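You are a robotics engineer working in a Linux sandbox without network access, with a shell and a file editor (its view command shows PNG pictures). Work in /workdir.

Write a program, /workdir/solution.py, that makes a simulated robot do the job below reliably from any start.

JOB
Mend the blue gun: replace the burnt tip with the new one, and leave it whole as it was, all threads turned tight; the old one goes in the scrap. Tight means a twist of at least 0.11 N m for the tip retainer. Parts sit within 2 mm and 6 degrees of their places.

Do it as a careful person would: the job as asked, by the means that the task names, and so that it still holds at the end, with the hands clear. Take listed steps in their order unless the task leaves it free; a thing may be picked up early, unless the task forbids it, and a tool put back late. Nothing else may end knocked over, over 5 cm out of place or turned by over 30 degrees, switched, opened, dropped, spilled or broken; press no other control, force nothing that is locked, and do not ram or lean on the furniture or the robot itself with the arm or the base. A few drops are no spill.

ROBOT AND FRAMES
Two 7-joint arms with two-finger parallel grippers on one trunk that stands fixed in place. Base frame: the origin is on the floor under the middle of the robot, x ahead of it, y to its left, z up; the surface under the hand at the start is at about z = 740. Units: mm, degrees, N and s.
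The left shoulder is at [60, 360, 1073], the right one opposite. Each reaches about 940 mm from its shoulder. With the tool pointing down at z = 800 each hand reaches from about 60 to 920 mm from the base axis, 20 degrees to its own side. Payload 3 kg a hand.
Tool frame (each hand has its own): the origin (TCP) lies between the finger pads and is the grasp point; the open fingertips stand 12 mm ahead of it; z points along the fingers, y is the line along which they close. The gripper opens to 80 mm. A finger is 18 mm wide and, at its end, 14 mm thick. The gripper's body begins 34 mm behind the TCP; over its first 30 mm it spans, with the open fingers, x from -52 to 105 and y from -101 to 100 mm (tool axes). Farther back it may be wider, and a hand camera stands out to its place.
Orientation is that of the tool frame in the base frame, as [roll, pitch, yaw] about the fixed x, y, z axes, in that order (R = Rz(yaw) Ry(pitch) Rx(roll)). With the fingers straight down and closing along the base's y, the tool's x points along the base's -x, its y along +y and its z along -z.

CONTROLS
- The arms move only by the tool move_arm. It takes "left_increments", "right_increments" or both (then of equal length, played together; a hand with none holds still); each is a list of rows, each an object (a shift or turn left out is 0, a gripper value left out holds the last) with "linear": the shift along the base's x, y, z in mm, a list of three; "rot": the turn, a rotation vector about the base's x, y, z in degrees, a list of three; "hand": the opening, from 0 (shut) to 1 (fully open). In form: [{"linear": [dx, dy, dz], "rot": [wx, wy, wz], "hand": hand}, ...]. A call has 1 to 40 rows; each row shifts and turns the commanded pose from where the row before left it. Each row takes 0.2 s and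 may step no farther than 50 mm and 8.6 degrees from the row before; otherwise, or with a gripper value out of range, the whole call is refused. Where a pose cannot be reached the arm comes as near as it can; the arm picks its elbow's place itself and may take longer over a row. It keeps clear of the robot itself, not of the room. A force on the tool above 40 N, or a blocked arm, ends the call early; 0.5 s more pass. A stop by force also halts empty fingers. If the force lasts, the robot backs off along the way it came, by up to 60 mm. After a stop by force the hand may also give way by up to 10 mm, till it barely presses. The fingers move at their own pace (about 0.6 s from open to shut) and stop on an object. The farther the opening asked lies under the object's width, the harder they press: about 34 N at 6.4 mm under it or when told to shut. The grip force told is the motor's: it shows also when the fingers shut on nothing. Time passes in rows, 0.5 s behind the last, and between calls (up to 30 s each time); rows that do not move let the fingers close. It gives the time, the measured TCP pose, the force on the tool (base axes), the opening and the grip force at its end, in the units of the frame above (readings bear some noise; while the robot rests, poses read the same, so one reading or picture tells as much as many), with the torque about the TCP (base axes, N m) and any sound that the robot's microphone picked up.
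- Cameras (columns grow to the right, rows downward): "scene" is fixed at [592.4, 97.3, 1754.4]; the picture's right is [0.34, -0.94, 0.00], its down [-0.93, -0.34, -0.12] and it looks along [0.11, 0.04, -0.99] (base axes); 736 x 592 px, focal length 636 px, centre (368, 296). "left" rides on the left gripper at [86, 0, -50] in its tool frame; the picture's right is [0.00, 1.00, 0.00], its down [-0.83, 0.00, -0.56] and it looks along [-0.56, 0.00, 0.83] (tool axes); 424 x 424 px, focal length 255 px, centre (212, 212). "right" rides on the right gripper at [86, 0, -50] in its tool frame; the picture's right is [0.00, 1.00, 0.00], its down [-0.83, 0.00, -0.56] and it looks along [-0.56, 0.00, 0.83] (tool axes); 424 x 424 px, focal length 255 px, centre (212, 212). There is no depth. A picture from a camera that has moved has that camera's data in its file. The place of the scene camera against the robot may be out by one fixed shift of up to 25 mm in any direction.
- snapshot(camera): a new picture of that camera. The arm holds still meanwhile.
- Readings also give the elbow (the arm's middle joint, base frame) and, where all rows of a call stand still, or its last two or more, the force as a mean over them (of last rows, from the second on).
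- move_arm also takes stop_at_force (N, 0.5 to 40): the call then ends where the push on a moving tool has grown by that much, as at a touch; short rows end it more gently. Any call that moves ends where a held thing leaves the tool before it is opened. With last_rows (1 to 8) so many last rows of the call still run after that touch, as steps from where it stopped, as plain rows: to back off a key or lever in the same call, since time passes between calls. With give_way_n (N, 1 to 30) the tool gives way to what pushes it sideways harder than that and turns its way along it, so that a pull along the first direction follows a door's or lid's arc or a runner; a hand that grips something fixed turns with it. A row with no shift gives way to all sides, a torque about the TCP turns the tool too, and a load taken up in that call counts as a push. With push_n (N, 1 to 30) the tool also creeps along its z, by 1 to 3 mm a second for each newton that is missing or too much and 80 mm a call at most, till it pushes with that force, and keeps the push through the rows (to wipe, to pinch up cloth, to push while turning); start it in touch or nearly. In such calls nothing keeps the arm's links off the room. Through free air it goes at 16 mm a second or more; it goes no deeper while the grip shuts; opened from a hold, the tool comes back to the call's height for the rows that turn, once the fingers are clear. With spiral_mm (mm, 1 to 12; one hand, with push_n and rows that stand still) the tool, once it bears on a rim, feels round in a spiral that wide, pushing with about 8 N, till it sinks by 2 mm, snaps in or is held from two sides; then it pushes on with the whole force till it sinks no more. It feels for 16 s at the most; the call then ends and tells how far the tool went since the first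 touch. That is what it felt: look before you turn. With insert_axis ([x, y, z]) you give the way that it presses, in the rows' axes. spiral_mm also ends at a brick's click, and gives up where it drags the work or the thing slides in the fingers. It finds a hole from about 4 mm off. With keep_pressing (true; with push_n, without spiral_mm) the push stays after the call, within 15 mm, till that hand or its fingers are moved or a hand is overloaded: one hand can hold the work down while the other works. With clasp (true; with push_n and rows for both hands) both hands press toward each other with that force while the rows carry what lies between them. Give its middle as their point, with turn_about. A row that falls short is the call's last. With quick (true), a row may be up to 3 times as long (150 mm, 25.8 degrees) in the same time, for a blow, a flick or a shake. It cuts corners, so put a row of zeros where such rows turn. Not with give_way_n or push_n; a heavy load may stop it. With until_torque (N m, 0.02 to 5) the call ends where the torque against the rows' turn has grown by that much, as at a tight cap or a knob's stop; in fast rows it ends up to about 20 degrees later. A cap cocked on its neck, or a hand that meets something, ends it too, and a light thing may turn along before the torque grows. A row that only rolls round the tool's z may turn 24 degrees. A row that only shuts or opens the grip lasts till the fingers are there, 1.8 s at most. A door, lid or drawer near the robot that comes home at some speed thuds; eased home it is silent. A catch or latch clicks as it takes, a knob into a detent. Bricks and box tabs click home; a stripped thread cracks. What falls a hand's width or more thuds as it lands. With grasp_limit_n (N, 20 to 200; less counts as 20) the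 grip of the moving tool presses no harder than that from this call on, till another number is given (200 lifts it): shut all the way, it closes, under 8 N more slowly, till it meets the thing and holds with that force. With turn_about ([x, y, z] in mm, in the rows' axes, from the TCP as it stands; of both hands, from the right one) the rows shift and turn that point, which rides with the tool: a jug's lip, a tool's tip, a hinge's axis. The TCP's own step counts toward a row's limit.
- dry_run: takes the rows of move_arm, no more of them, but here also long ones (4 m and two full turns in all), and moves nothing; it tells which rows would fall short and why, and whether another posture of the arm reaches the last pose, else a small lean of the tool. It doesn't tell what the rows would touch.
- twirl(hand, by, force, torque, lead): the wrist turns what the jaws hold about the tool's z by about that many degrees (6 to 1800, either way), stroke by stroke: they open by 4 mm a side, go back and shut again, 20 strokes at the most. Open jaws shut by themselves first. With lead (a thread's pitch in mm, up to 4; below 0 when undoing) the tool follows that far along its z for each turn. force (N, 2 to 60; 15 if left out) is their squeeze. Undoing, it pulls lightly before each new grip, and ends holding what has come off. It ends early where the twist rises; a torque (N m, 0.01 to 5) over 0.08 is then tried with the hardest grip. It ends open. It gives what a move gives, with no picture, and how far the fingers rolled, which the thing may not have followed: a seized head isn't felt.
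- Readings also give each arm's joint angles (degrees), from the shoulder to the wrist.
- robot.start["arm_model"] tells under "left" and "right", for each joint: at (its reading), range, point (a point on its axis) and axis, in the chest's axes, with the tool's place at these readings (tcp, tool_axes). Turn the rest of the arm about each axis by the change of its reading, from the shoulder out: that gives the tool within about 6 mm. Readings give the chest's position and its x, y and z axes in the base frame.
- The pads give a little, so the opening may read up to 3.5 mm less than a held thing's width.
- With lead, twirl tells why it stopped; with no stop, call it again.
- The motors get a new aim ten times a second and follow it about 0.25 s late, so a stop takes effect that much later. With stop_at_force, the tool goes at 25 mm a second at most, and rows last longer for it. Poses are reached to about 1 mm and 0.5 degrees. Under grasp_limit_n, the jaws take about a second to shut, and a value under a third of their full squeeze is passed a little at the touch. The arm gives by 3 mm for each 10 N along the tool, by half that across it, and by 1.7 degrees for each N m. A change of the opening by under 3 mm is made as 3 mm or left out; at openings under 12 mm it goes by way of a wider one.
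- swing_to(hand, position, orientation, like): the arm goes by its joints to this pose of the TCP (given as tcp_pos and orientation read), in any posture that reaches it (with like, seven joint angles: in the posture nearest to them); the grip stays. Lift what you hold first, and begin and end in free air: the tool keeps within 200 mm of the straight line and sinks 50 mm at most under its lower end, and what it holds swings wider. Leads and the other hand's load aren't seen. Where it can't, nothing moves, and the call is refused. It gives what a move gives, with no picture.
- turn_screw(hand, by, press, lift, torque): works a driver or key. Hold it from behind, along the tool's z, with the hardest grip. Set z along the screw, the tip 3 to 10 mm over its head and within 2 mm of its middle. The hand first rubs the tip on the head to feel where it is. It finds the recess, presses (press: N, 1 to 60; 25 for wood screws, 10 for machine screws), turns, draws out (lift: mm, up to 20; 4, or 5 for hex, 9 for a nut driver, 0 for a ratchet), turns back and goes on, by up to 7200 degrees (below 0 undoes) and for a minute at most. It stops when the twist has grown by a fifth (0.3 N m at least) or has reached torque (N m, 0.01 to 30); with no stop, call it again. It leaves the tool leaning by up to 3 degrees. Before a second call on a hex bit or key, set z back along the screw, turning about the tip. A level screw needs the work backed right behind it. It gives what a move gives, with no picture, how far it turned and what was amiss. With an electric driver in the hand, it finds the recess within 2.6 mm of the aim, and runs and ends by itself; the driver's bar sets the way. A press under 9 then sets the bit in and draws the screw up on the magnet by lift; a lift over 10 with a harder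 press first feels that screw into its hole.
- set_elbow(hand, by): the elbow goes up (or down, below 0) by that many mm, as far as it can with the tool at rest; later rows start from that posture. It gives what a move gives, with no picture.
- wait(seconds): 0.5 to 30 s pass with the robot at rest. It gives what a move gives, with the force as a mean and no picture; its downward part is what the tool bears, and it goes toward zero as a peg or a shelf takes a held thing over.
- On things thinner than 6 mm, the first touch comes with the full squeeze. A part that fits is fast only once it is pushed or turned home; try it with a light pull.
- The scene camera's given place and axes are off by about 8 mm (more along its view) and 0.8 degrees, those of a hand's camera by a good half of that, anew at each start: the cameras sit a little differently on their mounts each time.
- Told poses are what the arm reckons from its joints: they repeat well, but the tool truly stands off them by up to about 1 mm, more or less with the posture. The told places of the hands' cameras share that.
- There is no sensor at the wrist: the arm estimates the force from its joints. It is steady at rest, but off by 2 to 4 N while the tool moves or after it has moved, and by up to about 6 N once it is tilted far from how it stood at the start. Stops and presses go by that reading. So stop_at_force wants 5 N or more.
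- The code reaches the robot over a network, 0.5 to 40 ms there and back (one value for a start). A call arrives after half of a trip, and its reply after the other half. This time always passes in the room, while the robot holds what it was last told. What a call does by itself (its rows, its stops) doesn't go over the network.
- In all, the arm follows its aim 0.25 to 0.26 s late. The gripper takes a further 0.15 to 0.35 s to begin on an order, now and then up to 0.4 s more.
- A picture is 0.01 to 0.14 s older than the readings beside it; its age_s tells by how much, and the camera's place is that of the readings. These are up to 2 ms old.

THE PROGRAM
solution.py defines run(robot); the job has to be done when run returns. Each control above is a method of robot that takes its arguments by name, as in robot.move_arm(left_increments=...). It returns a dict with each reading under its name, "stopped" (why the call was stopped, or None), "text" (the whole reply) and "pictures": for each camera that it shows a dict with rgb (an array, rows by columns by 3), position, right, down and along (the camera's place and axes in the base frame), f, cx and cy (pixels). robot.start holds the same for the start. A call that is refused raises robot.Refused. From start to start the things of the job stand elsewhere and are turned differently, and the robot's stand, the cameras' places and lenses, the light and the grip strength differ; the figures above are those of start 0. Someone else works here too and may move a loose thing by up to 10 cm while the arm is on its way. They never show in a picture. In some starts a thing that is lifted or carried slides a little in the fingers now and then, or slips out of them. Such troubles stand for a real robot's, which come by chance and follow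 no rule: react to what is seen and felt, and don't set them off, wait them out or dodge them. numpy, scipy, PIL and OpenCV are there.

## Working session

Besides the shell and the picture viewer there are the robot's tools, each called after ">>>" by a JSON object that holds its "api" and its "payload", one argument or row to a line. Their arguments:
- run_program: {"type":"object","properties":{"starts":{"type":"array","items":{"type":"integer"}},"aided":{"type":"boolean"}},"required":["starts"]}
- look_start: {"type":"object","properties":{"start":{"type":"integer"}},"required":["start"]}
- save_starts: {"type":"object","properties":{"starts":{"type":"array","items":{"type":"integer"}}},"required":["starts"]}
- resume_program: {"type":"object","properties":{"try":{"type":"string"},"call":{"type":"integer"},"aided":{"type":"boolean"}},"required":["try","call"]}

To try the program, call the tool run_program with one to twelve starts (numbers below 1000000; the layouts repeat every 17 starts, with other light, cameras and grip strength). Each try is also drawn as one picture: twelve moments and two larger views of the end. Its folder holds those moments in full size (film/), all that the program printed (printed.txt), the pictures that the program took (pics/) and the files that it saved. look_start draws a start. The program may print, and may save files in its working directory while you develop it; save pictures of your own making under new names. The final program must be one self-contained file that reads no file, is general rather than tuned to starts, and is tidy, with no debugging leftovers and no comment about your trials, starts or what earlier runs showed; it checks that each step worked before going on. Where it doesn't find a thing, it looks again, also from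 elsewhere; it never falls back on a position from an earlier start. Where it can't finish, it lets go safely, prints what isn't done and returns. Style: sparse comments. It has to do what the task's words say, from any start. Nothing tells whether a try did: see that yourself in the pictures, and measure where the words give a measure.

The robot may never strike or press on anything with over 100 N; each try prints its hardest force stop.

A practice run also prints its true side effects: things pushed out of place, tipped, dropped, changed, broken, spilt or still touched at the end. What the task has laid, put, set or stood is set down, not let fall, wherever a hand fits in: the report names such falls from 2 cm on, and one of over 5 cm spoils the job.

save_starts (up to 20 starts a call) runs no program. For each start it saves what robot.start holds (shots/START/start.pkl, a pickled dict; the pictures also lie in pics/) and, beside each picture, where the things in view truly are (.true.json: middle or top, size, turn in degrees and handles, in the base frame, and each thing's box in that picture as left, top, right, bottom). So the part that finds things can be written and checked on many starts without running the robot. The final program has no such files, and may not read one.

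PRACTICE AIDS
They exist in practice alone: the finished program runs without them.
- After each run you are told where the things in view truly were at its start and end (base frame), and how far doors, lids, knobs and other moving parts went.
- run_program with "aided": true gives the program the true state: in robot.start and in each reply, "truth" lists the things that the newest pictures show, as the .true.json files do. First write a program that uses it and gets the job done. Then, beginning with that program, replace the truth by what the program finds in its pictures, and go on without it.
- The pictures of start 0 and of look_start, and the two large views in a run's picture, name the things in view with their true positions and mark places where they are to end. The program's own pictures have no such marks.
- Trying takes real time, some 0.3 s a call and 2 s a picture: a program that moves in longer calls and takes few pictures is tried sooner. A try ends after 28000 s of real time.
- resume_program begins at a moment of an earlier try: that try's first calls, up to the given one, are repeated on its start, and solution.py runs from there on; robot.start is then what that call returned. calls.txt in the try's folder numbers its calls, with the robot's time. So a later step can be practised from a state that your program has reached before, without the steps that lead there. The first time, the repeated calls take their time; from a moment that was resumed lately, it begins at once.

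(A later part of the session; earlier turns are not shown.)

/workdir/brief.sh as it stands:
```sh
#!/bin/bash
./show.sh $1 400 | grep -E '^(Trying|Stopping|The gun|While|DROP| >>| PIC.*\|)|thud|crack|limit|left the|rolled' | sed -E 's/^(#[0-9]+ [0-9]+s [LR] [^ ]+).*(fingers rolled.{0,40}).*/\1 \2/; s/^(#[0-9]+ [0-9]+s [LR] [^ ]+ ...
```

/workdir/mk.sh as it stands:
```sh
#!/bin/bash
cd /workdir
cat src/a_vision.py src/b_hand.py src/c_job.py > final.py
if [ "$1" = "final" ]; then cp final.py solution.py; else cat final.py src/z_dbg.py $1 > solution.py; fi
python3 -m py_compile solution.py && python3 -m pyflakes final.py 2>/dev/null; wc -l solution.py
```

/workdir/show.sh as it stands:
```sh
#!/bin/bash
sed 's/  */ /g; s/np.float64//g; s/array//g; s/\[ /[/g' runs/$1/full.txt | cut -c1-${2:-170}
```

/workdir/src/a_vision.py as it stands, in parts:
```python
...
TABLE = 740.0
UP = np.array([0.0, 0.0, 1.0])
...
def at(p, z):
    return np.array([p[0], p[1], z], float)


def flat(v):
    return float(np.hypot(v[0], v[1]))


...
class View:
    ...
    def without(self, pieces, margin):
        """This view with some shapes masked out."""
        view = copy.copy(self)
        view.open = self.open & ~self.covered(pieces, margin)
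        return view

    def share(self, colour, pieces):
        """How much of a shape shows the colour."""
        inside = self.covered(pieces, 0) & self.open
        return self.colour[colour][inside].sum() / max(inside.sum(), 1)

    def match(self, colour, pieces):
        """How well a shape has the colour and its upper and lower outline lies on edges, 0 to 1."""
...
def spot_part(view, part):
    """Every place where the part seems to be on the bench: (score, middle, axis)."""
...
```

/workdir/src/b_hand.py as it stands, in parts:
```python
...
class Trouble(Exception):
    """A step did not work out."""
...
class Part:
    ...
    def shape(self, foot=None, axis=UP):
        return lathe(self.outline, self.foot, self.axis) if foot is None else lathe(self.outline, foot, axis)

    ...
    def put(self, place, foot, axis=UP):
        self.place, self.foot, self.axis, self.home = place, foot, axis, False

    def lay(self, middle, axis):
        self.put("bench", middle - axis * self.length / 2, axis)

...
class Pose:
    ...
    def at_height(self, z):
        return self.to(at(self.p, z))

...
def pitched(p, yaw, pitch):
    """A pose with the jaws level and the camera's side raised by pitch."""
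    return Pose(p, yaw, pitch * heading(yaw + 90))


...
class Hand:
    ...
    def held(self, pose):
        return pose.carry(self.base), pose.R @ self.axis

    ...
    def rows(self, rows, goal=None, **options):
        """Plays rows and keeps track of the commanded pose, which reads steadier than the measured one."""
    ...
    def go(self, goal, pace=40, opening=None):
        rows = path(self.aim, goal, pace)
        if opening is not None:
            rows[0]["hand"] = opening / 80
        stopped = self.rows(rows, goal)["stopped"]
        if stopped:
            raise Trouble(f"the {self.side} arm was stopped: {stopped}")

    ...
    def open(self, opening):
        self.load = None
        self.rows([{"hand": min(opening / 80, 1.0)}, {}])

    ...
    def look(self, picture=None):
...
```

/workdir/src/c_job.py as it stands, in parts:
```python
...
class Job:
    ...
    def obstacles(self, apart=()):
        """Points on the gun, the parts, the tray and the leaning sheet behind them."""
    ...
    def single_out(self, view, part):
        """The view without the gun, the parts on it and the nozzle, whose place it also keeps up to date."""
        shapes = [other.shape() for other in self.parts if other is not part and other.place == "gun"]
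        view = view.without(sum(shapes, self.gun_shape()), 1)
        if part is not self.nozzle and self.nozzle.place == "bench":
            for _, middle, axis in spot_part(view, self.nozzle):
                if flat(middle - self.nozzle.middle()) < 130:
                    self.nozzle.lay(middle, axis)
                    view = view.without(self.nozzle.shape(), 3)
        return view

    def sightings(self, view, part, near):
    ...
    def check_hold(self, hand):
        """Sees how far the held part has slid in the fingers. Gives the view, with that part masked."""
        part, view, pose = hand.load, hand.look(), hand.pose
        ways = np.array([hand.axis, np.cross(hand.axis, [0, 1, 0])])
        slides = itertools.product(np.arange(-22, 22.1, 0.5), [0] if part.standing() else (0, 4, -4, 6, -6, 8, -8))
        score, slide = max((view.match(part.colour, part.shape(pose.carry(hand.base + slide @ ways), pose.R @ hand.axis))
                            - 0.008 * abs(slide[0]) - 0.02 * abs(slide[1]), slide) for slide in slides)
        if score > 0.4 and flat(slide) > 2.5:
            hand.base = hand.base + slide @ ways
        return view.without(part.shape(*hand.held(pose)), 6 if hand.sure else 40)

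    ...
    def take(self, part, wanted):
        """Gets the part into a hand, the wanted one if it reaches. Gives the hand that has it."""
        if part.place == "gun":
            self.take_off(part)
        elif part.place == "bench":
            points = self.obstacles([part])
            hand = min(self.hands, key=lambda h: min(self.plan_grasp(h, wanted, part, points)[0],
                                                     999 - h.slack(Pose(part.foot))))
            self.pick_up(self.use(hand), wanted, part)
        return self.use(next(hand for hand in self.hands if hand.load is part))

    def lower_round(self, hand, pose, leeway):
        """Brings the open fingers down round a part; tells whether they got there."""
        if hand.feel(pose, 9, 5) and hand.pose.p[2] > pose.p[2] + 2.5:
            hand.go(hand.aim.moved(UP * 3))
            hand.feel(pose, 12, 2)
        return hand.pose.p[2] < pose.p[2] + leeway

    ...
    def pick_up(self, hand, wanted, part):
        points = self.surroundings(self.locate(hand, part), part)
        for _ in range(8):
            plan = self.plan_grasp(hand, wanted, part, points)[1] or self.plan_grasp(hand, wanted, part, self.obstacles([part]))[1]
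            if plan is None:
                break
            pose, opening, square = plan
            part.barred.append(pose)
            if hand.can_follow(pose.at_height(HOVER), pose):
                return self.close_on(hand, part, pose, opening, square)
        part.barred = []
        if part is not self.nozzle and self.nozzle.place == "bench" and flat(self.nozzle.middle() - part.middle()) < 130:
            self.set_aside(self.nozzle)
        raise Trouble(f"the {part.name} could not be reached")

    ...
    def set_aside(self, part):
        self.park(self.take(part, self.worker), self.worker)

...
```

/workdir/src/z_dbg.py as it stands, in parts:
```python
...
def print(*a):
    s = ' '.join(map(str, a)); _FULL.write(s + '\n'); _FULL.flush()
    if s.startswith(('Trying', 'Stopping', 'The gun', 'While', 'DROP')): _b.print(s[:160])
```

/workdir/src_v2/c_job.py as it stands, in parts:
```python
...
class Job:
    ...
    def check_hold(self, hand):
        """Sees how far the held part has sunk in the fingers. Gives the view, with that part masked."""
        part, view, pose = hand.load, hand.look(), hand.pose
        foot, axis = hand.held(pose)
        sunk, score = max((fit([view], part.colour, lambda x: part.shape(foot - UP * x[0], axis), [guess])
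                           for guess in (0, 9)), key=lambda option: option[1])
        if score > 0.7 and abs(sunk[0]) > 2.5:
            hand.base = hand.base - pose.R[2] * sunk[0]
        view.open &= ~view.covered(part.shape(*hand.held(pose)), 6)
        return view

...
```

```bash
cd /workdir; python3 - <<'E'
def sub(s,a,b,n=1):
    assert s.count(a)>=1,a
    return s.replace(a,b)
c=open('src/c_job.py').read()
i=c.index('        ways = np.array([hand.axis'); j=c.index('        return view.without(part.shape(*hand.held(pose))')
c=c[:i]+'''        foot, axis = hand.held(pose)
        score, slide = max((view.match(part.colour, part.shape(foot + slide * axis, axis)) - 0.008 * abs(slide), slide)
                           for slide in np.arange(-22, 22.1, 0.5))
        if hand.sure and score > 0.4 and abs(slide) > 2.5:
            hand.base = hand.base + slide * hand.axis
'''+c[j:]
c=sub(c,'''        if part is not self.nozzle and self.nozzle.place == "bench":
            for _, middle, axis in spot_part(view, self.nozzle):
                if flat(middle - self.nozzle.middle()) < 130:
                    self.nozzle.lay(middle, axis)
                    view = view.without(self.nozzle.shape(), 3)
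        return view
''','''        if part is self.nozzle or self.nozzle.place != "bench":
            return view
        if view.share("copper", self.nozzle.shape()) < 0.85:
            for _, middle, axis in spot_part(view, self.nozzle):
                if flat(middle - self.nozzle.middle()) < 130:
                    self.nozzle.lay(middle, axis)
        return view.without(self.nozzle.shape(), 4)
''')
c=sub(c,'''        if part is not self.nozzle and self.nozzle.place == "bench" and flat(self.nozzle.middle() - part.middle()) < 130:
            self.set_aside(self.nozzle)
''','''        self.make_room(part, 130)
''')
c=sub(c,'''        elif part.place == "bench":
            points = self.obstacles([part])
''','''        elif part.place == "bench":
            self.make_room(part, 60)
            points = self.obstacles([part])
''')
c=sub(c,'''    def lower_round(self, hand, pose, leeway):''','''    def make_room(self, part, distance):
        nozzle = self.nozzle
        if part is not nozzle and nozzle.place == "bench" and flat(nozzle.middle() - part.middle()) < distance:
            self.set_aside(nozzle)

    def lower_round(self, hand, pose, leeway):''')
open('src/c_job.py','w').write(c)
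E
cat > drop2.py <<'E'

# ---------------- practice only: lets things go tilted, low over the bench, to rehearse the recovery
_DROPS = {}; _RNG = []
_MOST = {'nozzle': 1, 'retainer': 2, 'burnt tip': 1, 'new tip': 1}
def _tumble(hand):
    if not _RNG: _RNG.append(np.random.default_rng(int(abs(hand.readings['left_tcp_pos'][0] * 10 + hand.readings['right_tcp_pos'][1] * 1000))))
    rng, part = _RNG[0], hand.load
    if part and abs(hand.pitch) < 5 and hand.sure and _DROPS.get(part.name, 0) < _MOST[part.name] and rng.random() < 0.7:
        _DROPS[part.name] = _DROPS.get(part.name, 0) + 1
        mid = pitched(hand.aim.p + UP * (rng.uniform(25, 45) + 20 * (part.name != 'retainer')), hand.aim.yaw, rng.uniform(28, 42))
        hand.go(hand.aim.at_height(mid.p[2]), 20); hand.go(mid, 20)
        hand.load = None
        hand.rows([{'hand': min(1, (hand.opening + 30) / 80)}] + [{}] * 4)
        part.put(None, at(mid.p, TABLE)); hand.look()
        print(f'DROP {part.name} at {mid.p}')
        raise Trouble(f"the {part.name} was dropped for practice")
_settle = Hand.settle
def _dsettle(self, goal):
    _settle(self, goal)
    if _sys._getframe(1).f_code.co_name == 'park': _tumble(self)
Hand.settle = _dsettle
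_close2 = Job.close_on
def _dclose2(self, hand, *a):
    _close2(self, hand, *a); _tumble(hand)
Job.close_on = _dclose2
E
./mk.sh drop2.py; timeout 560 python3 tmc.py | head -24
```

```text
1546 solution.py
('new', 'direct') 25
('new', 'none') 8
('new', 'rake') 19
('new', 'relay<150') 70
('new', 'relay<80') 28
('nozzle', 'direct') 32
('nozzle', 'none') 8
('nozzle', 'rake') 5
('nozzle', 'relay<150') 66
('nozzle', 'relay<80') 39
('retainer', 'direct') 22
('retainer', 'none') 11
('retainer', 'rake') 14
('retainer', 'relay<150') 53
('retainer', 'relay<80') 50
0.47127564112345377 7.591895341873169
(0, 'retainer', array([ -49., -187.]), -270)
(2, 'nozzle', array([ -0., -76.]), -54)
(2, 'nozzle', array([ 41., -50.]), 18)
(2, 'nozzle', array([ 12., -92.]), -41)
(2, 'nozzle', array([124., -65.]), -175)
(2, 'nozzle', array([ 50., -83.]), -160)
(2, 'new', array([ 19., -48.]), 62)
(2, 'new', array([ 33., -49.]), 18)
```

>>> {"api": "run_program", "payload": {
  "starts": [11,12,13,14,15,16,4,5],
  "aided": true
}}

```text
start 11: the program ran to its end; ended at 658 s after 630 calls; force stops 0; side effects: none; picture: runs/018_start11/film.png
truly, at the start (base frame, mm): new tip middle [659.0, -90.0, 761.0], turned -149.0 degrees; gas nozzle middle [730.0, -10.0, 856.0], turned -90.0 degrees; scrap top [858.0, 17.0, 744.0], turned 96.0 degrees; turned boss middle [680.0, -300.0, 751.0], turned -90.0 degrees
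truly, at the end (base frame, mm): new tip middle [593.0, -103.0, 746.0], turned -138.0 degrees; tip retainer middle [621.0, 207.0, 751.0], turned -110.0 degrees; gas nozzle middle [644.0, 46.0, 756.0], turned -68.0 degrees; burnt tip middle [855.0, 36.0, 750.0], turned -98.0 degrees; scrap top [857.0, 16.0, 744.0], turned 97.0 degrees; scrap tray middle [857.0, 16.0, 754.0], turned 97.0 degrees; red star knob middle [670.0, -470.0, 753.0], turned -90.0 degrees; tip holder middle [831.0, -179.0, 747.0], turned -66.0 degrees; turned boss middle [680.0, -300.0, 751.0], turned -90.0 degrees; copper clamp pad middle [680.0, -380.0, 745.0], turned -90.0 degrees
DROP nozzle at [634.3  58.  862.5]
Trying again: the nozzle was dropped for practice.
DROP retainer at [650.4 198.  800.3]
Trying again: the retainer was dropped for practice.
DROP new tip at [659.  -90.2 824.7]
Trying again: the new tip was dropped for practice.
Trying again: the new tip slipped out of the fingers.
Trying again: the new tip is not seen where it was.
Trying again: the new tip could not be reached.
Trying again: the new tip could not be reached.
Trying again: the new tip could not be reached.
Trying again: the new tip could not be reached.
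Trying again: the new tip could not be reached.
Trying again: the new tip could not be reached.
Trying again: the new tip could not be reached.
Trying again: the new tip could not be reached.
Trying again: the new tip could not be reached.
Trying again: the new tip could not be reached.
Trying again: the new tip could not be reached.
Trying again: the new tip could not be reached.
Trying again: the new tip could not be reached.
Trying again: the new tip could not be reached.
Trying again: the new tip could not be reached.
Trying again: the new tip could not be reached.
Trying again: the new tip could not be reached.
Trying again: the new tip could not be reached.
Trying again: the new tip could not be reached.
Trying again: the new tip could not be reached.
Trying again: the new tip could not be reached.
Stopping: the new tip could not be brought to its place. Not done: seat the new tip, screw the retainer tight, click the nozzle on.

start 12: the program ran to its end; ended at 624 s after 285 calls; force stops 0; side effects: wg tip on the floor; picture: runs/018_start12/film.png
truly, at the start (base frame, mm): new tip middle [579.0, -163.0, 761.0], turned 41.0 degrees; gas nozzle middle [730.0, -110.0, 856.0], turned -90.0 degrees; scrap top [908.0, -210.0, 744.0], turned -83.0 degrees; turned boss middle [680.0, -400.0, 751.0], turned -90.0 degrees; copper clamp pad middle [680.0, -480.0, 745.0], turned -90.0 degrees; red star knob middle [670.0, -570.0, 753.0], turned -90.0 degrees; foot plate middle [777.0, -455.0, 763.0], turned -90.0 degrees; tip holder middle [763.0, -285.0, 747.0], turned -121.0 degrees; plate rest middle [825.0, -455.0, 750.0], turned -90.0 degrees
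truly, at the end (base frame, mm): tip retainer middle [643.0, -75.0, 749.0], turned 89.0 degrees; gas nozzle middle [722.0, -210.0, 778.0], turned -30.0 degrees; burnt tip middle [902.0, -220.0, 750.0], turned -49.0 degrees; scrap top [907.0, -210.0, 744.0], turned -83.0 degrees; red star knob middle [670.0, -570.0, 753.0], turned -90.0 degrees; copper clamp pad middle [680.0, -480.0, 745.0], turned -90.0 degrees; turned boss middle [680.0, -400.0, 751.0], turned -90.0 degrees; bronze impeller middle [700.0, 370.0, 749.0], turned -90.0 degrees
Trying again: the scrap tray is not seen where it was.
Trying again: the scrap tray is not seen where it was.
Trying again: the scrap tray is not seen where it was.
Trying again: the scrap tray is not seen where it was.
Trying again: the scrap tray is not seen where it was.
Trying again: the scrap tray is not seen where it was.
Trying again: the scrap tray is not seen where it was.
Trying again: the scrap tray is not seen where it was.
Trying again: the scrap tray is not seen where it was.
Trying again: the scrap tray is not seen where it was.
Trying again: the scrap tray is not seen where it was.
DROP new tip at [ 578.2 -163.9  837.2]
Trying again: the new tip was dropped for practice.
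Trying again: the new tip slipped out of the fingers.
Stopping: the new tip was not found. Not done: find the new tip, seat the new tip, screw the retainer tight, click the nozzle on.

start 13: the program ran to its end; ended at 267 s after 112 calls; force stops 1, the hardest at 62 N; side effects: wg tip old on the floor; picture: runs/018_start13/film.png
truly, at the start (base frame, mm): new tip middle [796.0, -157.0, 761.0], turned -123.0 degrees; gas nozzle middle [730.0, 90.0, 856.0], turned -90.0 degrees; burnt tip middle [730.0, 90.0, 869.0], turned -90.0 degrees; scrap top [837.0, -8.0, 744.0], turned -56.0 degrees; turned boss middle [680.0, -200.0, 751.0], turned -90.0 degrees; copper clamp pad middle [680.0, -280.0, 745.0], turned -90.0 degrees; red star knob middle [670.0, -370.0, 753.0], turned -90.0 degrees; foot plate middle [777.0, -255.0, 763.0], turned -90.0 degrees; tip holder middle [696.0, -66.0, 747.0], turned -106.0 degrees; plate rest middle [825.0, -255.0, 750.0], turned -90.0 degrees; top plate middle [873.0, -255.0, 763.0], turned -90.0 degrees
truly, at the end (base frame, mm): new tip middle [796.0, -157.0, 761.0], turned -123.0 degrees; tip retainer middle [605.0, 68.0, 751.0], turned -60.0 degrees; gas nozzle middle [738.0, -25.0, 756.0], turned 79.0 degrees; scrap top [837.0, -8.0, 744.0], turned -56.0 degrees; red star knob middle [670.0, -370.0, 753.0], turned -90.0 degrees; bronze impeller middle [700.0, 570.0, 749.0], turned -90.0 degrees
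DROP nozzle at [682.3  16.9 855.5]
Trying again: the nozzle was dropped for practice.
Trying again: the left arm was stopped: stopped in row 5 (left hand): the force on the tool passed its limit at 62 N (the readings are from after the stop); the
DROP retainer at [634.1  84.8 801.3]
Trying again: the retainer was dropped for practice.
Trying again: the burnt tip slipped out of the fingers.
Stopping: the burnt tip was not found. Not done: find the burnt tip, put the burnt tip in the scrap, seat the new tip, screw the retainer tight, click the nozzl

start 14: the program ran to its end; ended at 1454 s after 773 calls; force stops 0; side effects: none; picture: runs/018_start14/film.png
truly, at the start (base frame, mm): new tip middle [596.0, -179.0, 761.0], turned 55.0 degrees; gas nozzle middle [730.0, -60.0, 856.0], turned -90.0 degrees; scrap top [836.0, -188.0, 744.0], turned -63.0 degrees; turned boss middle [680.0, -350.0, 751.0], turned -90.0 degrees; copper clamp pad middle [680.0, -430.0, 745.0], turned -90.0 degrees; tip holder middle [630.0, -84.0, 747.0], turned -81.0 degrees; red star knob middle [670.0, -520.0, 753.0], turned -90.0 degrees; foot plate middle [777.0, -405.0, 763.0], turned -90.0 degrees; plate rest middle [825.0, -405.0, 750.0], turned -90.0 degrees
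truly, at the end (base frame, mm): new tip middle [730.0, -60.0, 869.0], turned -66.0 degrees; tip retainer middle [649.0, -4.0, 751.0], turned -90.0 degrees; gas nozzle middle [721.0, -240.0, 778.0], turned -90.0 degrees; burnt tip middle [842.0, -185.0, 765.0], turned -87.0 degrees; scrap top [836.0, -188.0, 744.0], turned -63.0 degrees; red star knob middle [670.0, -520.0, 753.0], turned -90.0 degrees; copper clamp pad middle [680.0, -430.0, 745.0], turned -90.0 degrees; turned boss middle [680.0, -350.0, 751.0], turned -90.0 degrees
DROP nozzle at [ 734.4 -240.4  867.3]
Trying again: the nozzle was dropped for practice.
DROP retainer at [650.3  -0.5 807.3]
Trying again: the retainer was dropped for practice.
DROP new tip at [ 595.5 -178.7  841.7]
Trying again: the new tip was dropped for practice.
Stopping: the retainer could not be brought to its place. Not done: screw the retainer tight, click the nozzle on.

start 15: the program ran to its end; ended at 983 s after 463 calls; force stops 0; side effects: none; picture: runs/018_start15/film.png
truly, at the start (base frame, mm): new tip middle [810.0, -205.0, 761.0], turned 141.0 degrees; gas nozzle middle [730.0, 40.0, 856.0], turned -90.0 degrees; burnt tip middle [730.0, 40.0, 869.0], turned -90.0 degrees; scrap top [879.0, -24.0, 744.0], turned -85.0 degrees; turned boss middle [680.0, -250.0, 751.0], turned -90.0 degrees; tip holder middle [625.0, -107.0, 747.0], turned -62.0 degrees; copper clamp pad middle [680.0, -330.0, 745.0], turned -90.0 degrees; foot plate middle [777.0, -305.0, 763.0], turned -90.0 degrees; red star knob middle [670.0, -420.0, 753.0], turned -90.0 degrees
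truly, at the end (base frame, mm): new tip middle [730.0, 40.0, 869.0], turned -38.0 degrees; gas nozzle middle [730.0, 40.0, 856.0], turned -45.0 degrees; burnt tip middle [865.0, -33.0, 750.0], turned 126.0 degrees; scrap top [879.0, -24.0, 744.0], turned -85.0 degrees; red star knob middle [670.0, -420.0, 753.0], turned -90.0 degrees; copper clamp pad middle [680.0, -330.0, 745.0], turned -90.0 degrees
DROP nozzle at [701.7 -55.  852.3]
Trying again: the nozzle was dropped for practice.
DROP retainer at [ 730.1 -191.3  799.1]
Trying again: the retainer was dropped for practice.
DROP new tip at [ 810.2 -204.5  839.7]
Trying again: the new tip was dropped for practice.
Trying again: the new tip is not where it was.
Trying again: the new tip is not where it was.
Trying again: the right hand met something.
DROP retainer at [ 720.3 -191.6  808.8]
Trying again: the retainer was dropped for practice.
The gun is mended.

start 16: the program ran to its end; ended at 1408 s after 692 calls; force stops 0; side effects: none; picture: runs/018_start16/film.png
truly, at the start (base frame, mm): new tip middle [759.0, -66.0, 761.0], turned 67.0 degrees; gas nozzle middle [730.0, 90.0, 856.0], turned -90.0 degrees; scrap top [830.0, -14.0, 744.0], turned 80.0 degrees; tip holder middle [663.0, 15.0, 747.0], turned -109.0 degrees; turned boss middle [680.0, -200.0, 751.0], turned -90.0 degrees; copper clamp pad middle [680.0, -280.0, 745.0], turned -90.0 degrees; red star knob middle [670.0, -370.0, 753.0], turned -90.0 degrees
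truly, at the end (base frame, mm): new tip middle [730.0, 90.0, 869.0], turned 142.0 degrees; gas nozzle middle [730.0, 90.0, 856.0], turned 112.0 degrees; burnt tip middle [832.0, 3.0, 750.0], turned 43.0 degrees; scrap top [829.0, -14.0, 744.0], turned 80.0 degrees; red star knob middle [670.0, -370.0, 753.0], turned -90.0 degrees
DROP retainer at [654.1 297.7 813.5]
Trying again: the retainer was dropped for practice.
DROP new tip at [674.4 -82.3 834.7]
Trying again: the new tip was dropped for practice.
Trying again: the new tip slipped out of the fingers.
DROP retainer at [700.1 415.1 798. ]
Trying again: the retainer was dropped for practice.
DROP nozzle at [639.  113.5 852.6]
Trying again: the nozzle was dropped for practice.
Trying again: the nozzle slipped out of the fingers.
Trying again: the fingers missed the nozzle.
Trying again: the fingers missed the nozzle.
Trying again: the fingers missed the nozzle.
The gun is mended.

start 4: the program ran to its end; ended at 681 s after 308 calls; force stops 0; side effects: none; picture: runs/018_start4/film.png
truly, at the start (base frame, mm): new tip middle [715.0, 11.0, 761.0], turned -28.0 degrees; gas nozzle middle [730.0, 90.0, 856.0], turned -90.0 degrees; burnt tip middle [730.0, 90.0, 869.0], turned -90.0 degrees; scrap top [823.0, 11.0, 744.0], turned -99.0 degrees; turned boss middle [680.0, -200.0, 751.0], turned -90.0 degrees; foot plate middle [777.0, -255.0, 763.0], turned -90.0 degrees; copper clamp pad middle [680.0, -280.0, 745.0], turned -90.0 degrees; plate rest middle [825.0, -255.0, 750.0], turned -90.0 degrees; red star knob middle [670.0, -370.0, 753.0], turned -90.0 degrees; top plate middle [873.0, -255.0, 763.0], turned -90.0 degrees; tip holder middle [603.0, 42.0, 747.0], turned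 -114.0 degrees
truly, at the end (base frame, mm): new tip middle [730.0, 90.0, 869.0], turned -73.0 degrees; gas nozzle middle [730.0, 90.0, 856.0], turned -57.0 degrees; burnt tip middle [822.0, 26.0, 750.0], turned 42.0 degrees; scrap top [822.0, 11.0, 744.0], turned -99.0 degrees; red star knob middle [670.0, -370.0, 753.0], turned -90.0 degrees
DROP nozzle at [634.2 137.6 861.7]
Trying again: the nozzle was dropped for practice.
DROP retainer at [661.7 -45.8 801.5]
Trying again: the retainer was dropped for practice.
The gun is mended.

start 5: the program ran to its end; ended at 522 s after 280 calls; force stops 1, the hardest at 61 N; side effects: wg retainer on the floor; picture: runs/018_start5/film.png
truly, at the start (base frame, mm): new tip middle [683.0, -113.0, 761.0], turned 113.0 degrees; gas nozzle middle [730.0, -210.0, 856.0], turned -90.0 degrees; burnt tip middle [730.0, -210.0, 869.0], turned -90.0 degrees; scrap top [841.0, -228.0, 744.0], turned -61.0 degrees; bronze impeller middle [700.0, 270.0, 749.0], turned -90.0 degrees; tip holder middle [709.0, -393.0, 747.0], turned -74.0 degrees; turned boss middle [680.0, -500.0, 751.0], turned -90.0 degrees; steel coupling hub middle [790.0, 270.0, 749.0], turned -70.0 degrees; copper clamp pad middle [680.0, -580.0, 745.0], turned -90.0 degrees
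truly, at the end (base frame, mm): new tip middle [730.0, -210.0, 869.0], turned 126.0 degrees; gas nozzle middle [747.0, -298.0, 778.0], turned -30.0 degrees; burnt tip middle [843.0, -228.0, 765.0], turned 70.0 degrees; scrap top [841.0, -228.0, 744.0], turned -61.0 degrees; turned boss middle [680.0, -500.0, 751.0], turned -90.0 degrees; copper clamp pad middle [680.0, -580.0, 745.0], turned -90.0 degrees; red star knob middle [670.0, -670.0, 753.0], turned -90.0 degrees; tip holder middle [709.0, -393.0, 747.0], turned -74.0 degrees
Trying again: the right arm was stopped: stopped in row 6 (right hand): the force on the tool passed its limit at 61 N (the readings are from after the stop); t
Trying again: the retainer is not where it was.
Trying again: the retainer is not where it was.
DROP retainer at [ 555.3 -157.1  799.7]
Trying again: the retainer was dropped for practice.
Trying again: the retainer is not seen where it was.
Trying again: the retainer is not seen where it was.
Trying again: the retainer is not seen where it was.
Trying again: the retainer is not seen where it was.
Stopping: the retainer was not found. Not done: find the retainer, screw the retainer tight, click the nozzle on.
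```

```bash
cd /workdir; for s in 11 12; do echo == $s; ./brief.sh 018_start$s 175 | awk '!/could not be reached/ || n++<1' | head -60; done
```

```text
== 11
 PIC 2 survey | new tip (659, -90, 761) tilt 0 yaw -149 | gas nozzle (730, -10, 856) tilt 0 yaw -90 | scrap (858, 17, 744) tilt None yaw 96 | tip holder (831, -179, 747) tilt 
 >> find new tip at [659.5 -89.9 761.5] err [0.5 0.1 0.5] true tilt 0
 >> survey [730.4 -9.1 818. ] 91 tray [858.3 17.7 96.8] tip [659.5 -89.9 740. ] left
 PIC 4 measure_gun/gun_views | burnt tip (730, -10, 869) tilt 0 yaw -90
 >> measure_gun [730.2, -10.12, 818.0] -0.80
 >> plan_park p[634.1 57.9 786. ] yaw 0 lean 0 axis [0. 0. 1.]
 PIC 6 park/check_hold | tip retainer (730, -10, 856) tilt 0 yaw -90 | gas nozzle (634, 57, 947) tilt 0 yaw -90
 >> check_hold base [-0.1 -0. 46. ] pitch 0 sure True nozzle at [634.4 56.7 947.5] err [0.4 -0.3 0.5] true tilt 0
 PIC 7 set_aside/park | gas nozzle (644, 46, 756) tilt 90 yaw -68
DROP nozzle at [634.3 58. 862.5]
Trying again: the nozzle was dropped for practice.
 >> find nozzle at [644.3 46.3 756.4] err [0.3 0.3 0.4] true tilt 90
#36 132s L take_off/unscrew fingers rolled: -980.0 strokes: 6
#37 148s L take_off/unscrew fingers rolled: -180.0 strokes: 2 stopped: it has come
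 >> plan_park p[650.2 197.9 754.4] yaw 0 lean 0 axis [0. 0. 1.]
 PIC 9 park/check_hold | tip retainer (651, 197, 920) tilt 0 yaw -90
 >> check_hold base [-0. 0. 14.4] pitch 0 sure True retainer at [650.7 197.6 918.7] err [-0.3 0.6 -1.3] true tilt 0
 PIC 10 set_aside/park | tip retainer (621, 207, 751) tilt 90 yaw -110
DROP retainer at [650.4 198. 800.3]
Trying again: the retainer was dropped for practice.
 >> find retainer at [621.3 207.2 750.9] err [0.3 0.2 -0.1] true tilt 90
 PIC 12 scrap/check_hold | burnt tip (852, 21, 930) tilt 26 yaw 95
 >> check_hold base [-0.1 0. 33. ] pitch 0 sure True burnt tip at [852.4 21.3 930. ] err [0.4 0.3 0. ] true tilt 26
 PIC 13 scrap/seen_in_tray | burnt tip (854, 36, 750) tilt 94 yaw -99 | scrap (856, 17, 744) tilt None yaw 96
 >> seen_in_tray True
 >> locate axis [0.0, 0.0, 1.0] new tip at [659.6 -90.1 761.5] err [0.6 -0.1 0.5] true tilt 0
 >> grasp left new tip p[659.6 -90.1 768. ] yaw -90 pitch 0 open 25 square True
 PIC 17 seat_tip/pick_up | new tip (659, -175, 746) tilt 94 yaw 178
DROP new tip at [659. -90.2 824.7]
Trying again: the new tip was dropped for practice.
 >> find new tip at [659.8 -174.5 745.1] err [0.8 0.5 -0.9] true tilt 94
 >> locate axis [-0.01, 1.0, -0.06] new tip at [658.7 -174.4 745.7] err [-0.3 0.6 -0.3] true tilt 94
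 >> grasp right new tip p[658.7 -172. 752.4] yaw 90 pitch 0 open 25 square True
 >> plan_park p[596.3 -101. 753.4] yaw 150 lean 3 axis [-0.9 0.5 -0.1]
 PIC 22 park/check_hold | new tip (600, -103, 915) tilt 90 yaw -121
 >> check_hold base [24.1 0. 5.5] pitch -93 sure True new tip at [598.9 -102.9 915.2] err [-1.1 0.1 0.2] true tilt 90
 PIC 23 pick_up/locate | new tip (597, -105, 746) tilt 94 yaw -123
 >> locate axis [-0.84, 0.55, -0.06] new tip at [597.2 -105.1 745.7] err [0.2 -0.1 -0.3] true tilt 94
 >> grasp left new tip p[595.1 -103.7 752.4] yaw -33 pitch 0 open 25 square True
 >> plan_park p[698.2 312.1 753.4] yaw -90 lean 3 axis [-0. 1. -0.1]
 PIC 26 park/check_hold | new tip (698, 309, 916) tilt 90 yaw 180
 >> check_hold base [-24.1 0. 5.4] pitch 93 sure True new tip at [698. 309.3 916.1] err [-0. 0.3 0.1] true tilt 90
 PIC 27 pick_up/locate | new tip (697, 310, 746) tilt 94 yaw 180
 >> locate axis [-0.0, 1.0, -0.06] new tip at [697. 310.1 745.7] err [-0. 0.1 -0.3] true tilt 94
 >> grasp left new tip p[697. 315.5 755.6] yaw 90 pitch 45 open 25 square True
 PIC 30 set_on/check_hold | new tip (748, 14, 905) tilt 4 yaw 55
 >> check_hold base [10.6 0. 23. ] pitch -48 sure True new tip at [745.4 16.1 905.6] err [-2.6 2.1 0.6] true tilt 4
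 PIC 31 set_on/check_hold | new tip (749, 15, 901) tilt 12 yaw 55
 >> check_hold base [10.6 0. 23. ] pitch -48 sure True new tip at [745.3 17.4 901.4] err [-3.7 2.4 0.4] true tilt 12
#200 424s L seat_tip/set_on p[736.4 21.4 965.6] w0.0 heard: thud stopped in row 1 (left hand): the held thing left the tool; the commanded pose is now the measured one
 PIC 32 seat_tip/set_on | new tip (810, -63, 753) tilt 78 yaw 158 | burnt tip (855, 36, 750) tilt 94 yaw -98 | scrap (857, 16, 744) tilt None yaw 97
Trying again: the new tip slipped out of the fingers.
 PIC 33 seen_on_gun/gun_views | new tip (836, -66, 746) tilt 94 yaw -3
 >> seen_on_gun new tip False -108.0
 >> find new tip at [838. -67.5 745.1] err [2. -1.5 -0.9] true tilt 94
 >> locate axis [0.04, 1.0, -0.06] new tip at [836.6 -65.1 745.7] err [0.6 0.9 -0.3] true tilt 94
 >> grasp right new tip p[821. -76.6 755.3] yaw -90 pitch 30 open 80 square False
 >> plan_park p[608.7 -108.2 755.4] yaw -30 lean 33 axis [-0.8 0.5 -0.1]
 PIC 47 park/check_hold | new tip (597, -98, 915) tilt 95 yaw 76
 >> check_hold base [-12.7 -0.8 2.2] pitch 123 sure False new tip at [598.5 -101.6 915.3] err [1.5 -3.6 0.3] true tilt 95
== 12
 PIC 2 survey | new tip (579, -163, 761) tilt 0 yaw 41 | gas nozzle (730, -110, 856) tilt 0 yaw -90 | scrap (908, -210, 744) tilt None yaw -83 | tip holder (763, -285, 747) ti
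 >> find new tip at [581. -162.5 761.5] err [2. 0.5 0.5] true tilt 0
 >> survey [732.4 -106.2 818. ] 91 tray [909.2 -211.7 94.5] tip [581. -162.5 740. ] right
 PIC 4 measure_gun/gun_views | burnt tip (730, -110, 869) tilt 0 yaw -90
 >> measure_gun [730.11, -110.73, 818.0] -1.31
 >> plan_park p[722.1 -210.8 785.9] yaw 60 lean 0 axis [0. 0. 1.]
 PIC 6 park/check_hold | tip retainer (730, -110, 856) tilt 0 yaw -90 | gas nozzle (723, -209, 948) tilt 0 yaw -30
 >> check_hold base [-0.1 -0. 45.9] pitch 0 sure True nozzle at [722.4 -209.9 948.3] err [-0.6 -0.9 0.3] true tilt 0
#33 124s R take_off/unscrew fingers rolled: -950.0 strokes: 6
#34 142s R take_off/unscrew fingers rolled: -180.0 strokes: 2 stopped: it has come
 >> plan_park p[642. -74.7 754.4] yaw 0 lean 0 axis [0. 0. 1.]
 PIC 7 park/check_hold | tip retainer (642, -76, 919) tilt 1 yaw 89 | gas nozzle (722, -210, 778) tilt 0 yaw -30
 >> check_hold base [-0.1 -0. 14.4] pitch 0 sure True retainer at [642.3 -76.4 918.8] err [0.3 -0.4 -0.2] true tilt 1
 PIC 8 scrap/check_hold | burnt tip (911, -211, 928) tilt 25 yaw -80
 >> check_hold base [-0.1 0. 35.9] pitch 0 sure True burnt tip at [910.7 -211.6 928.2] err [-0.3 -0.6 0.2] true tilt 25
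 PIC 9 find_tray/lookouts | tip retainer (643, -75, 749) tilt 0 yaw 89 | burnt tip (440, -489, 1068) tilt 0 yaw -90
Trying again: the scrap tray is not seen where it was.
 PIC 10 scrap/check_hold | burnt tip (910, -205, 931) tilt 25 yaw -80
 >> check_hold base [-0.1 0. 35.9] pitch 0 sure True burnt tip at [909. -205.6 931.1] err [-1. -0.6 0.1] true tilt 25
 PIC 11 find_tray/lookouts | burnt tip (441, -489, 1069) tilt 0 yaw -90
Trying again: the scrap tray is not seen where it was.
 PIC 12 scrap/check_hold | burnt tip (910, -205, 927) tilt 25 yaw -79
 >> check_hold base [-0.1 0. 35.9] pitch 0 sure True burnt tip at [909.2 -206.1 927.6] err [-0.8 -1.1 0.6] true tilt 25
 PIC 13 find_tray/lookouts | burnt tip (440, -489, 1066) tilt 1 yaw -90
Trying again: the scrap tray is not seen where it was.
 PIC 14 scrap/check_hold | burnt tip (911, -206, 929) tilt 24 yaw -80
 >> check_hold base [-0.1 0. 38.9] pitch 0 sure True burnt tip at [910.9 -206.6 927.7] err [-0.1 -0.6 -1.3] true tilt 24
 PIC 15 find_tray/lookouts | burnt tip (441, -490, 1066) tilt 1 yaw -90
Trying again: the scrap tray is not seen where it was.
 PIC 16 scrap/check_hold | burnt tip (910, -206, 931) tilt 23 yaw -80
 >> check_hold base [-0.1 0. 38.9] pitch 0 sure True burnt tip at [909.7 -206.5 930.5] err [-0.3 -0.5 -0.5] true tilt 23
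 PIC 17 find_tray/lookouts | burnt tip (440, -490, 1066) tilt 2 yaw -90
Trying again: the scrap tray is not seen where it was.
 PIC 18 scrap/check_hold | burnt tip (911, -207, 931) tilt 23 yaw -79
 >> check_hold base [-0.1 0. 38.9] pitch 0 sure True burnt tip at [911.2 -207.1 930.4] err [0.2 -0.1 -0.6] true tilt 23
 PIC 19 find_tray/lookouts | burnt tip (441, -490, 1066) tilt 2 yaw -90
Trying again: the scrap tray is not seen where it was.
 PIC 20 scrap/check_hold | burnt tip (911, -207, 931) tilt 23 yaw -80
 >> check_hold base [-0.1 0. 38.9] pitch 0 sure True burnt tip at [910.7 -207.7 931. ] err [-0.3 -0.7 -0. ] true tilt 23
 PIC 21 find_tray/lookouts | burnt tip (440, -490, 1066) tilt 2 yaw -90
Trying again: the scrap tray is not seen where it was.
 PIC 22 scrap/check_hold | burnt tip (909, -206, 930) tilt 20 yaw -80
 >> check_hold base [-0.1 0. 38.9] pitch 0 sure True burnt tip at [909.6 -206.8 930.7] err [0.6 -0.8 0.7] true tilt 20
 PIC 23 find_tray/lookouts | burnt tip (441, -489, 1066) tilt 4 yaw -90
Trying again: the scrap tray is not seen where it was.
 PIC 24 scrap/check_hold | burnt tip (909, -205, 929) tilt 21 yaw -80
 >> check_hold base [-0.1 0. 38.9] pitch 0 sure True burnt tip at [909.7 -205.8 929.5] err [0.7 -0.8 0.5] true tilt 21
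 PIC 25 find_tray/lookouts | burnt tip (441, -489, 1063) tilt 4 yaw -90
Trying again: the scrap tray is not seen where it was.
 PIC 26 scrap/check_hold | burnt tip (909, -205, 928) tilt 20 yaw -80
 >> check_hold base [-0.1 0. 38.9] pitch 0 sure True burnt tip at [909.3 -205.7 928.5] err [0.3 -0.7 0.5] true tilt 20
 PIC 27 find_tray/lookouts | burnt tip (439, -490, 1063) tilt 6 yaw -90
Trying again: the scrap tray is not seen where it was.
 PIC 28 scrap/check_hold | burnt tip (910, -205, 928) tilt 19 yaw -80
 >> check_hold base [-0.1 0. 42.4] pitch 0 sure True burnt tip at [911.6 -205.4 926.4] err [1.6 -0.4 -1.6] true tilt 19
 PIC 29 find_tray/lookouts | burnt tip (440, -489, 1064) tilt 6 yaw -90
Trying again: the scrap tray is not seen where it was.
 PIC 30 scrap/check_hold | burnt tip (903, -206, 931) tilt 14 yaw -79
 >> check_hold base [-0.1 0. 42.4] pitch 0 sure True burnt tip at [905. -206.2 929.3] err [2. -0.2 -1.7] true tilt 14
 PIC 31 scrap/seen_in_tray | burnt tip (902, -220, 750) tilt 94 yaw -49 | scrap (907, -210, 744) tilt None yaw -83
```

```bash
cd /workdir; for s in 13 5; do echo == $s; ./brief.sh 018_start$s 175 | head -60;  ./show.sh 018_start$s 260 | grep -B5 -A3 "passed its limit" | head -12; done
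```

```text
== 13
 PIC 2 survey | new tip (796, -157, 761) tilt 0 yaw -123 | gas nozzle (730, 90, 856) tilt 0 yaw -90 | burnt tip (730, 90, 869) tilt 0 yaw -90 | scrap (837, -8, 744) tilt None 
 >> find new tip at [812.1 -171.8 745.1] err [16.1 -14.8 -15.9] true tilt 0
 >> survey [730.9 91.1 818. ] 90 tray [840.1 -7. 125.2] tip [797.5 -156.1 745.1] left
 >> measure_gun [730.15, 88.9, 818.0] -1.04
 >> plan_park p[682.2 16.9 786. ] yaw 30 lean 0 axis [0. 0. 1.]
 PIC 7 park/check_hold | tip retainer (730, 90, 856) tilt 0 yaw -90 | gas nozzle (682, 18, 947) tilt 0 yaw -60
 >> check_hold base [0.1 0. 46. ] pitch 0 sure True nozzle at [682.3 17.4 947.9] err [0.3 -0.6 0.9] true tilt 0
 PIC 8 set_aside/park | gas nozzle (738, -25, 756) tilt 90 yaw 79 | tip holder (695, -67, 747) tilt 0 yaw -106
DROP nozzle at [682.3 16.9 855.5]
Trying again: the nozzle was dropped for practice.
 >> find nozzle at [738.5 -24.9 756.4] err [0.5 0.1 0.4] true tilt 90
#40 120s L take_off/unscrew fingers rolled: -810.0 strokes: 6
#41 153s L take_off/unscrew fingers rolled: -360.0 strokes: 3 stopped: it has come
 >> plan_park p[634. 84.9 754.4] yaw 0 lean 0 axis [0. 0. 1.]
 PIC 10 park/check_hold | tip retainer (633, 85, 920) tilt 0 yaw -105
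 >> check_hold base [-0.1 0. 14.4] pitch 0 sure True retainer at [633.8 84.3 918.8] err [0.8 -0.7 -1.2] true tilt 0
#50 171s L set_aside/park p[634.4 84.3 799.2] w20.3 stopped in row 5 (left hand): the force on the tool passed its limit at 62 N (the readings are from after the stop); the co
Trying again: the left arm was stopped: stopped in row 5 (left hand): the force on the tool passed its limit at 62 N (the readings are from after the stop); the commanded pose
 >> plan_park p[634.1 84.8 754.4] yaw 30 lean 0 axis [0. 0. 1.]
 PIC 11 park/check_hold | tip retainer (634, 85, 918) tilt 1 yaw -75
 >> check_hold base [-0.1 0. 14.4] pitch 0 sure True retainer at [634.4 84.5 917.8] err [0.4 -0.5 -0.2] true tilt 1
 PIC 12 set_aside/park | tip retainer (605, 68, 751) tilt 90 yaw -60
DROP retainer at [634.1 84.8 801.3]
Trying again: the retainer was dropped for practice.
 >> find retainer at [606.4 67.4 750.9] err [1.4 -0.6 -0.1] true tilt 90
 PIC 14 scrap/check_hold | burnt tip (841, -7, 930) tilt 26 yaw 77
 >> check_hold base [-0. 0. 33.] pitch 0 sure True burnt tip at [841.1 -6.7 929.8] err [0.1 0.3 -0.2] true tilt 26
#73 213s L discard/scrap p[828.8 -3.4 940.6] w0.0 heard: thud stopped in row 24 (left hand): the held thing left the tool; the commanded pose is now the measured one
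 PIC 15 discard/scrap | burnt tip (599, 97, 767) tilt 4 yaw -112
Trying again: the burnt tip slipped out of the fingers.
#75 215s L trace/seen_in_tray p[768.9 25. 950.3] w79.8 heard: thud, thud, thud
 PIC 16 trace/seen_in_tray | burnt tip (710, -22, 6) tilt 94 yaw 73
 PIC 17 trace/seen_in_tray | burnt tip (713, -16, 6) tilt 94 yaw 70
 >> seen_in_tray False
Stopping: the burnt tip was not found. Not done: find the burnt tip, put the burnt tip in the scrap, seat the new tip, screw the retainer tight, click the nozzle on.
 PIC 10 park/check_hold | tip retainer (633, 85, 920) tilt 0 yaw -105
 >> check_hold base [-0.1 0. 14.4] pitch 0 sure True retainer at [633.8 84.3 918.8] err [0.8 -0.7 -1.2] true tilt 0
#47 168s L set_aside/park n31 stop_a=12 p[633.3 84.8 771.7] y1 l[0. -0.2] f[1. 0. -1.] w20.3 J27
#48 168s L set_aside/park n1 stop_a=12 p[633.3 84.8 771.9] y1 l[0. -0.1] f[1. 0. -0.] w20.3 J27
#49 169s L set_aside/park n2 p[633. 84.9 798.8] y1 l[0.1 -0.1] f[0. -0. -1.] w20.3 J27
#50 171s L set_aside/park n5 p[634.4 84.3 799.2] y0 l[-0. 27.1] f[-2. 2. -0.] w20.3 J21 stopped in row 5 (left hand): the force on the tool passed its limit at 62 N (the readings are from after the stop); the commanded
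Trying again: the left arm was stopped: stopped in row 5 (left hand): the force on the tool passed its limit at 62 N (the readings are from after the stop); the commanded pose is now the measured one.
 >> plan_park p[634.1 84.8 754.4] yaw 30 lean 0 axis [0. 0. 1.]
#51 173s L set_aside/park n6 p[634. 84.2 926.2] y0 l[0. 27.8] f[1. 0. -1.] w20.3 J22
#52 175s L set_aside/park n6 p[634.3 84.7 927. ] y30 l[-0.4 0.6] f[1. 0. -0.] w20.3 J55
== 5
 PIC 2 survey | new tip (683, -113, 761) tilt 0 yaw 113 | gas nozzle (730, -210, 856) tilt 0 yaw -90 | burnt tip (730, -210, 869) tilt 0 yaw -90 | scrap (841, -228, 744) tilt 
 >> find new tip at [683.1 -113.4 761.5] err [0.1 -0.4 0.5] true tilt 0
 >> survey [731.5 -209.6 818. ] 90 tray [842.1 -227. 118.7] tip [683.1 -113.4 740. ] right
 >> measure_gun [730.35, -209.37, 818.0] -0.81
 >> plan_park p[746.4 -297.4 786.1] yaw 60 lean 0 axis [0. 0. 1.]
 PIC 6 park/check_hold | tip retainer (730, -210, 856) tilt 0 yaw -90 | gas nozzle (746, -298, 948) tilt 0 yaw -30
 >> check_hold base [0. -0. 46.1] pitch 0 sure True nozzle at [746.5 -296.8 947.7] err [0.5 1.2 -0.3] true tilt 0
#33 124s R take_off/unscrew fingers rolled: -950.0 strokes: 6
#34 142s R take_off/unscrew fingers rolled: -180.0 strokes: 2 stopped: it has come
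 >> plan_park p[634.2 -185.4 754.4] yaw 0 lean 0 axis [0. 0. 1.]
 PIC 7 park/check_hold | tip retainer (634, -185, 918) tilt 0 yaw 90 | gas nozzle (747, -298, 778) tilt 0 yaw -30
 >> check_hold base [-0.1 -0. 14.4] pitch 0 sure True retainer at [633.5 -184.5 919. ] err [-0.5 0.5 1. ] true tilt 0
#44 165s R set_aside/park p[633.6 -182.4 814.6] w20.8 stopped in row 6 (right hand): the force on the tool passed its limit at 61 N (the readings are from after the stop); the
Trying again: the right arm was stopped: stopped in row 6 (right hand): the force on the tool passed its limit at 61 N (the readings are from after the stop); the commanded po
 >> plan_park p[634.3 -185.4 754.4] yaw 30 lean 0 axis [0. 0. 1.]
 PIC 8 park/check_hold | tip retainer (635, -186, 917) tilt 1 yaw 120
 >> check_hold base [-0.1 -0. 14.4] pitch 0 sure True retainer at [634.9 -186.1 918. ] err [-0.1 -0.1 1. ] true tilt 1
 PIC 9 scrap/check_hold | burnt tip (847, -227, 930) tilt 5 yaw 85
 >> check_hold base [0.1 0. 33.1] pitch 0 sure True burnt tip at [846.1 -226.6 930.6] err [-0.9 0.4 0.6] true tilt 5
 PIC 10 scrap/seen_in_tray | burnt tip (843, -228, 765) tilt 0 yaw 70
 >> seen_in_tray True
 PIC 11 pick_up/locate | tip retainer (634, -186, 749) tilt 0 yaw 120
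 >> locate axis [0.0, 0.0, 1.0] new tip at [682.8 -112.9 761.5] err [-0.2 0.1 0.5] true tilt 0
 >> grasp right new tip p[681.8 -112.9 767.9] yaw 0 pitch -15 open 25 square True
 PIC 14 set_on/check_hold | new tip (736, -239, 903) tilt 0 yaw 126
 >> check_hold base [6.1 0. 27. ] pitch -15 sure True new tip at [736.7 -238.1 902.3] err [0.7 0.9 -0.7] true tilt 0
 PIC 15 seen_on_gun/gun_views | new tip (730, -210, 869) tilt 0 yaw 126
 >> seen_on_gun new tip True 0.5
 >> locate axis [0.0, 0.0, 1.0] retainer at [634.3 -185.3 749.2] err [0.3 0.7 0.2] true tilt 0
 >> grasp right retainer p[634.3 -185.3 754.5] yaw 0 pitch 0 open 37 square True
 PIC 19 pick_up/close_on | tip retainer (555, -158, 749) tilt 0 yaw 115
Trying again: the retainer is not where it was.
Trying again: the retainer is not where it was.
 >> locate axis [0.0, 0.0, 1.0] retainer at [555.1 -157.4 749.2] err [0.1 0.6 0.2] true tilt 0
 >> grasp right retainer p[555.1 -157.4 754.5] yaw 0 pitch 0 open 37 square True
#134 309s R screw_on/pick_up p[555. -157. 799.5] w50.6 heard: thud, thud
DROP retainer at [555.3 -157.1 799.7]
Trying again: the retainer was dropped for practice.
 >> find retainer at [500.4 -605.8 750.9] err [-54.6 -447.8 1.9] true tilt 0
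Trying again: the retainer is not seen where it was.
 >> find retainer at [462.2 -618.7 750.9] err [-92.8 -460.7 1.9] true tilt 0
Trying again: the retainer is not seen where it was.
 >> find retainer at [435.8 -482.6 750.9] err [-119.2 -324.6 1.9] true tilt 0
Trying again: the retainer is not seen where it was.
 >> find retainer at [431. -685.9 750.9] err [-124. -527.9 1.9] true tilt 0
Trying again: the retainer is not seen where it was.
Stopping: the retainer was not found. Not done: find the retainer, screw the retainer tight, click the nozzle on.
 >> check_hold base [-0.1 -0. 14.4] pitch 0 sure True retainer at [633.5 -184.5 919. ] err [-0.5 0.5 1. ] true tilt 0
#40 160s R set_aside/park n31 stop_a=12 p[633.6 -184.1 771.9] y-0 l[0. -0.2] f[0. 0. -0.] w20.8 J22
#41 161s R set_aside/park n1 stop_a=12 p[633.6 -185.1 771.6] y-0 l[-0. -0.2] f[-1. 1. 0.] w20.8 J22
#42 162s R set_aside/park n1 stop_a=12 p[633.6 -185. 771.6] y-0 l[0. -0.2] f[-1. 1. 0.] w20.8 J22
#43 163s R set_aside/park n2 p[634.3 -185. 810.5] y-0 l[0. -0.1] f[1. 0. -2.] w20.8 J22
#44 165s R set_aside/park n6 p[633.6 -182.4 814.6] y-0 l[-0.6 33.6] f[-4. 1. -1.] w20.8 J16 stopped in row 6 (right hand): the force on the tool passed its limit at 61 N (the readings are from after the stop); the commande
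Trying again: the right arm was stopped: stopped in row 6 (right hand): the force on the tool passed its limit at 61 N (the readings are from after the stop); the commanded pose is now the measured one.
 >> plan_park p[634.3 -185.4 754.4] yaw 30 lean 0 axis [0. 0. 1.]
#45 167s R set_aside/park n5 p[634.1 -183.5 925.8] y-0 l[-0.4 34. ] f[-1. 1. -2.] w20.8 J16
#46 169s R set_aside/park n7 p[635.2 -186.2 926.7] y30 l[0.2 0.4] f[0. -0. -0.] w20.8 J-9
```

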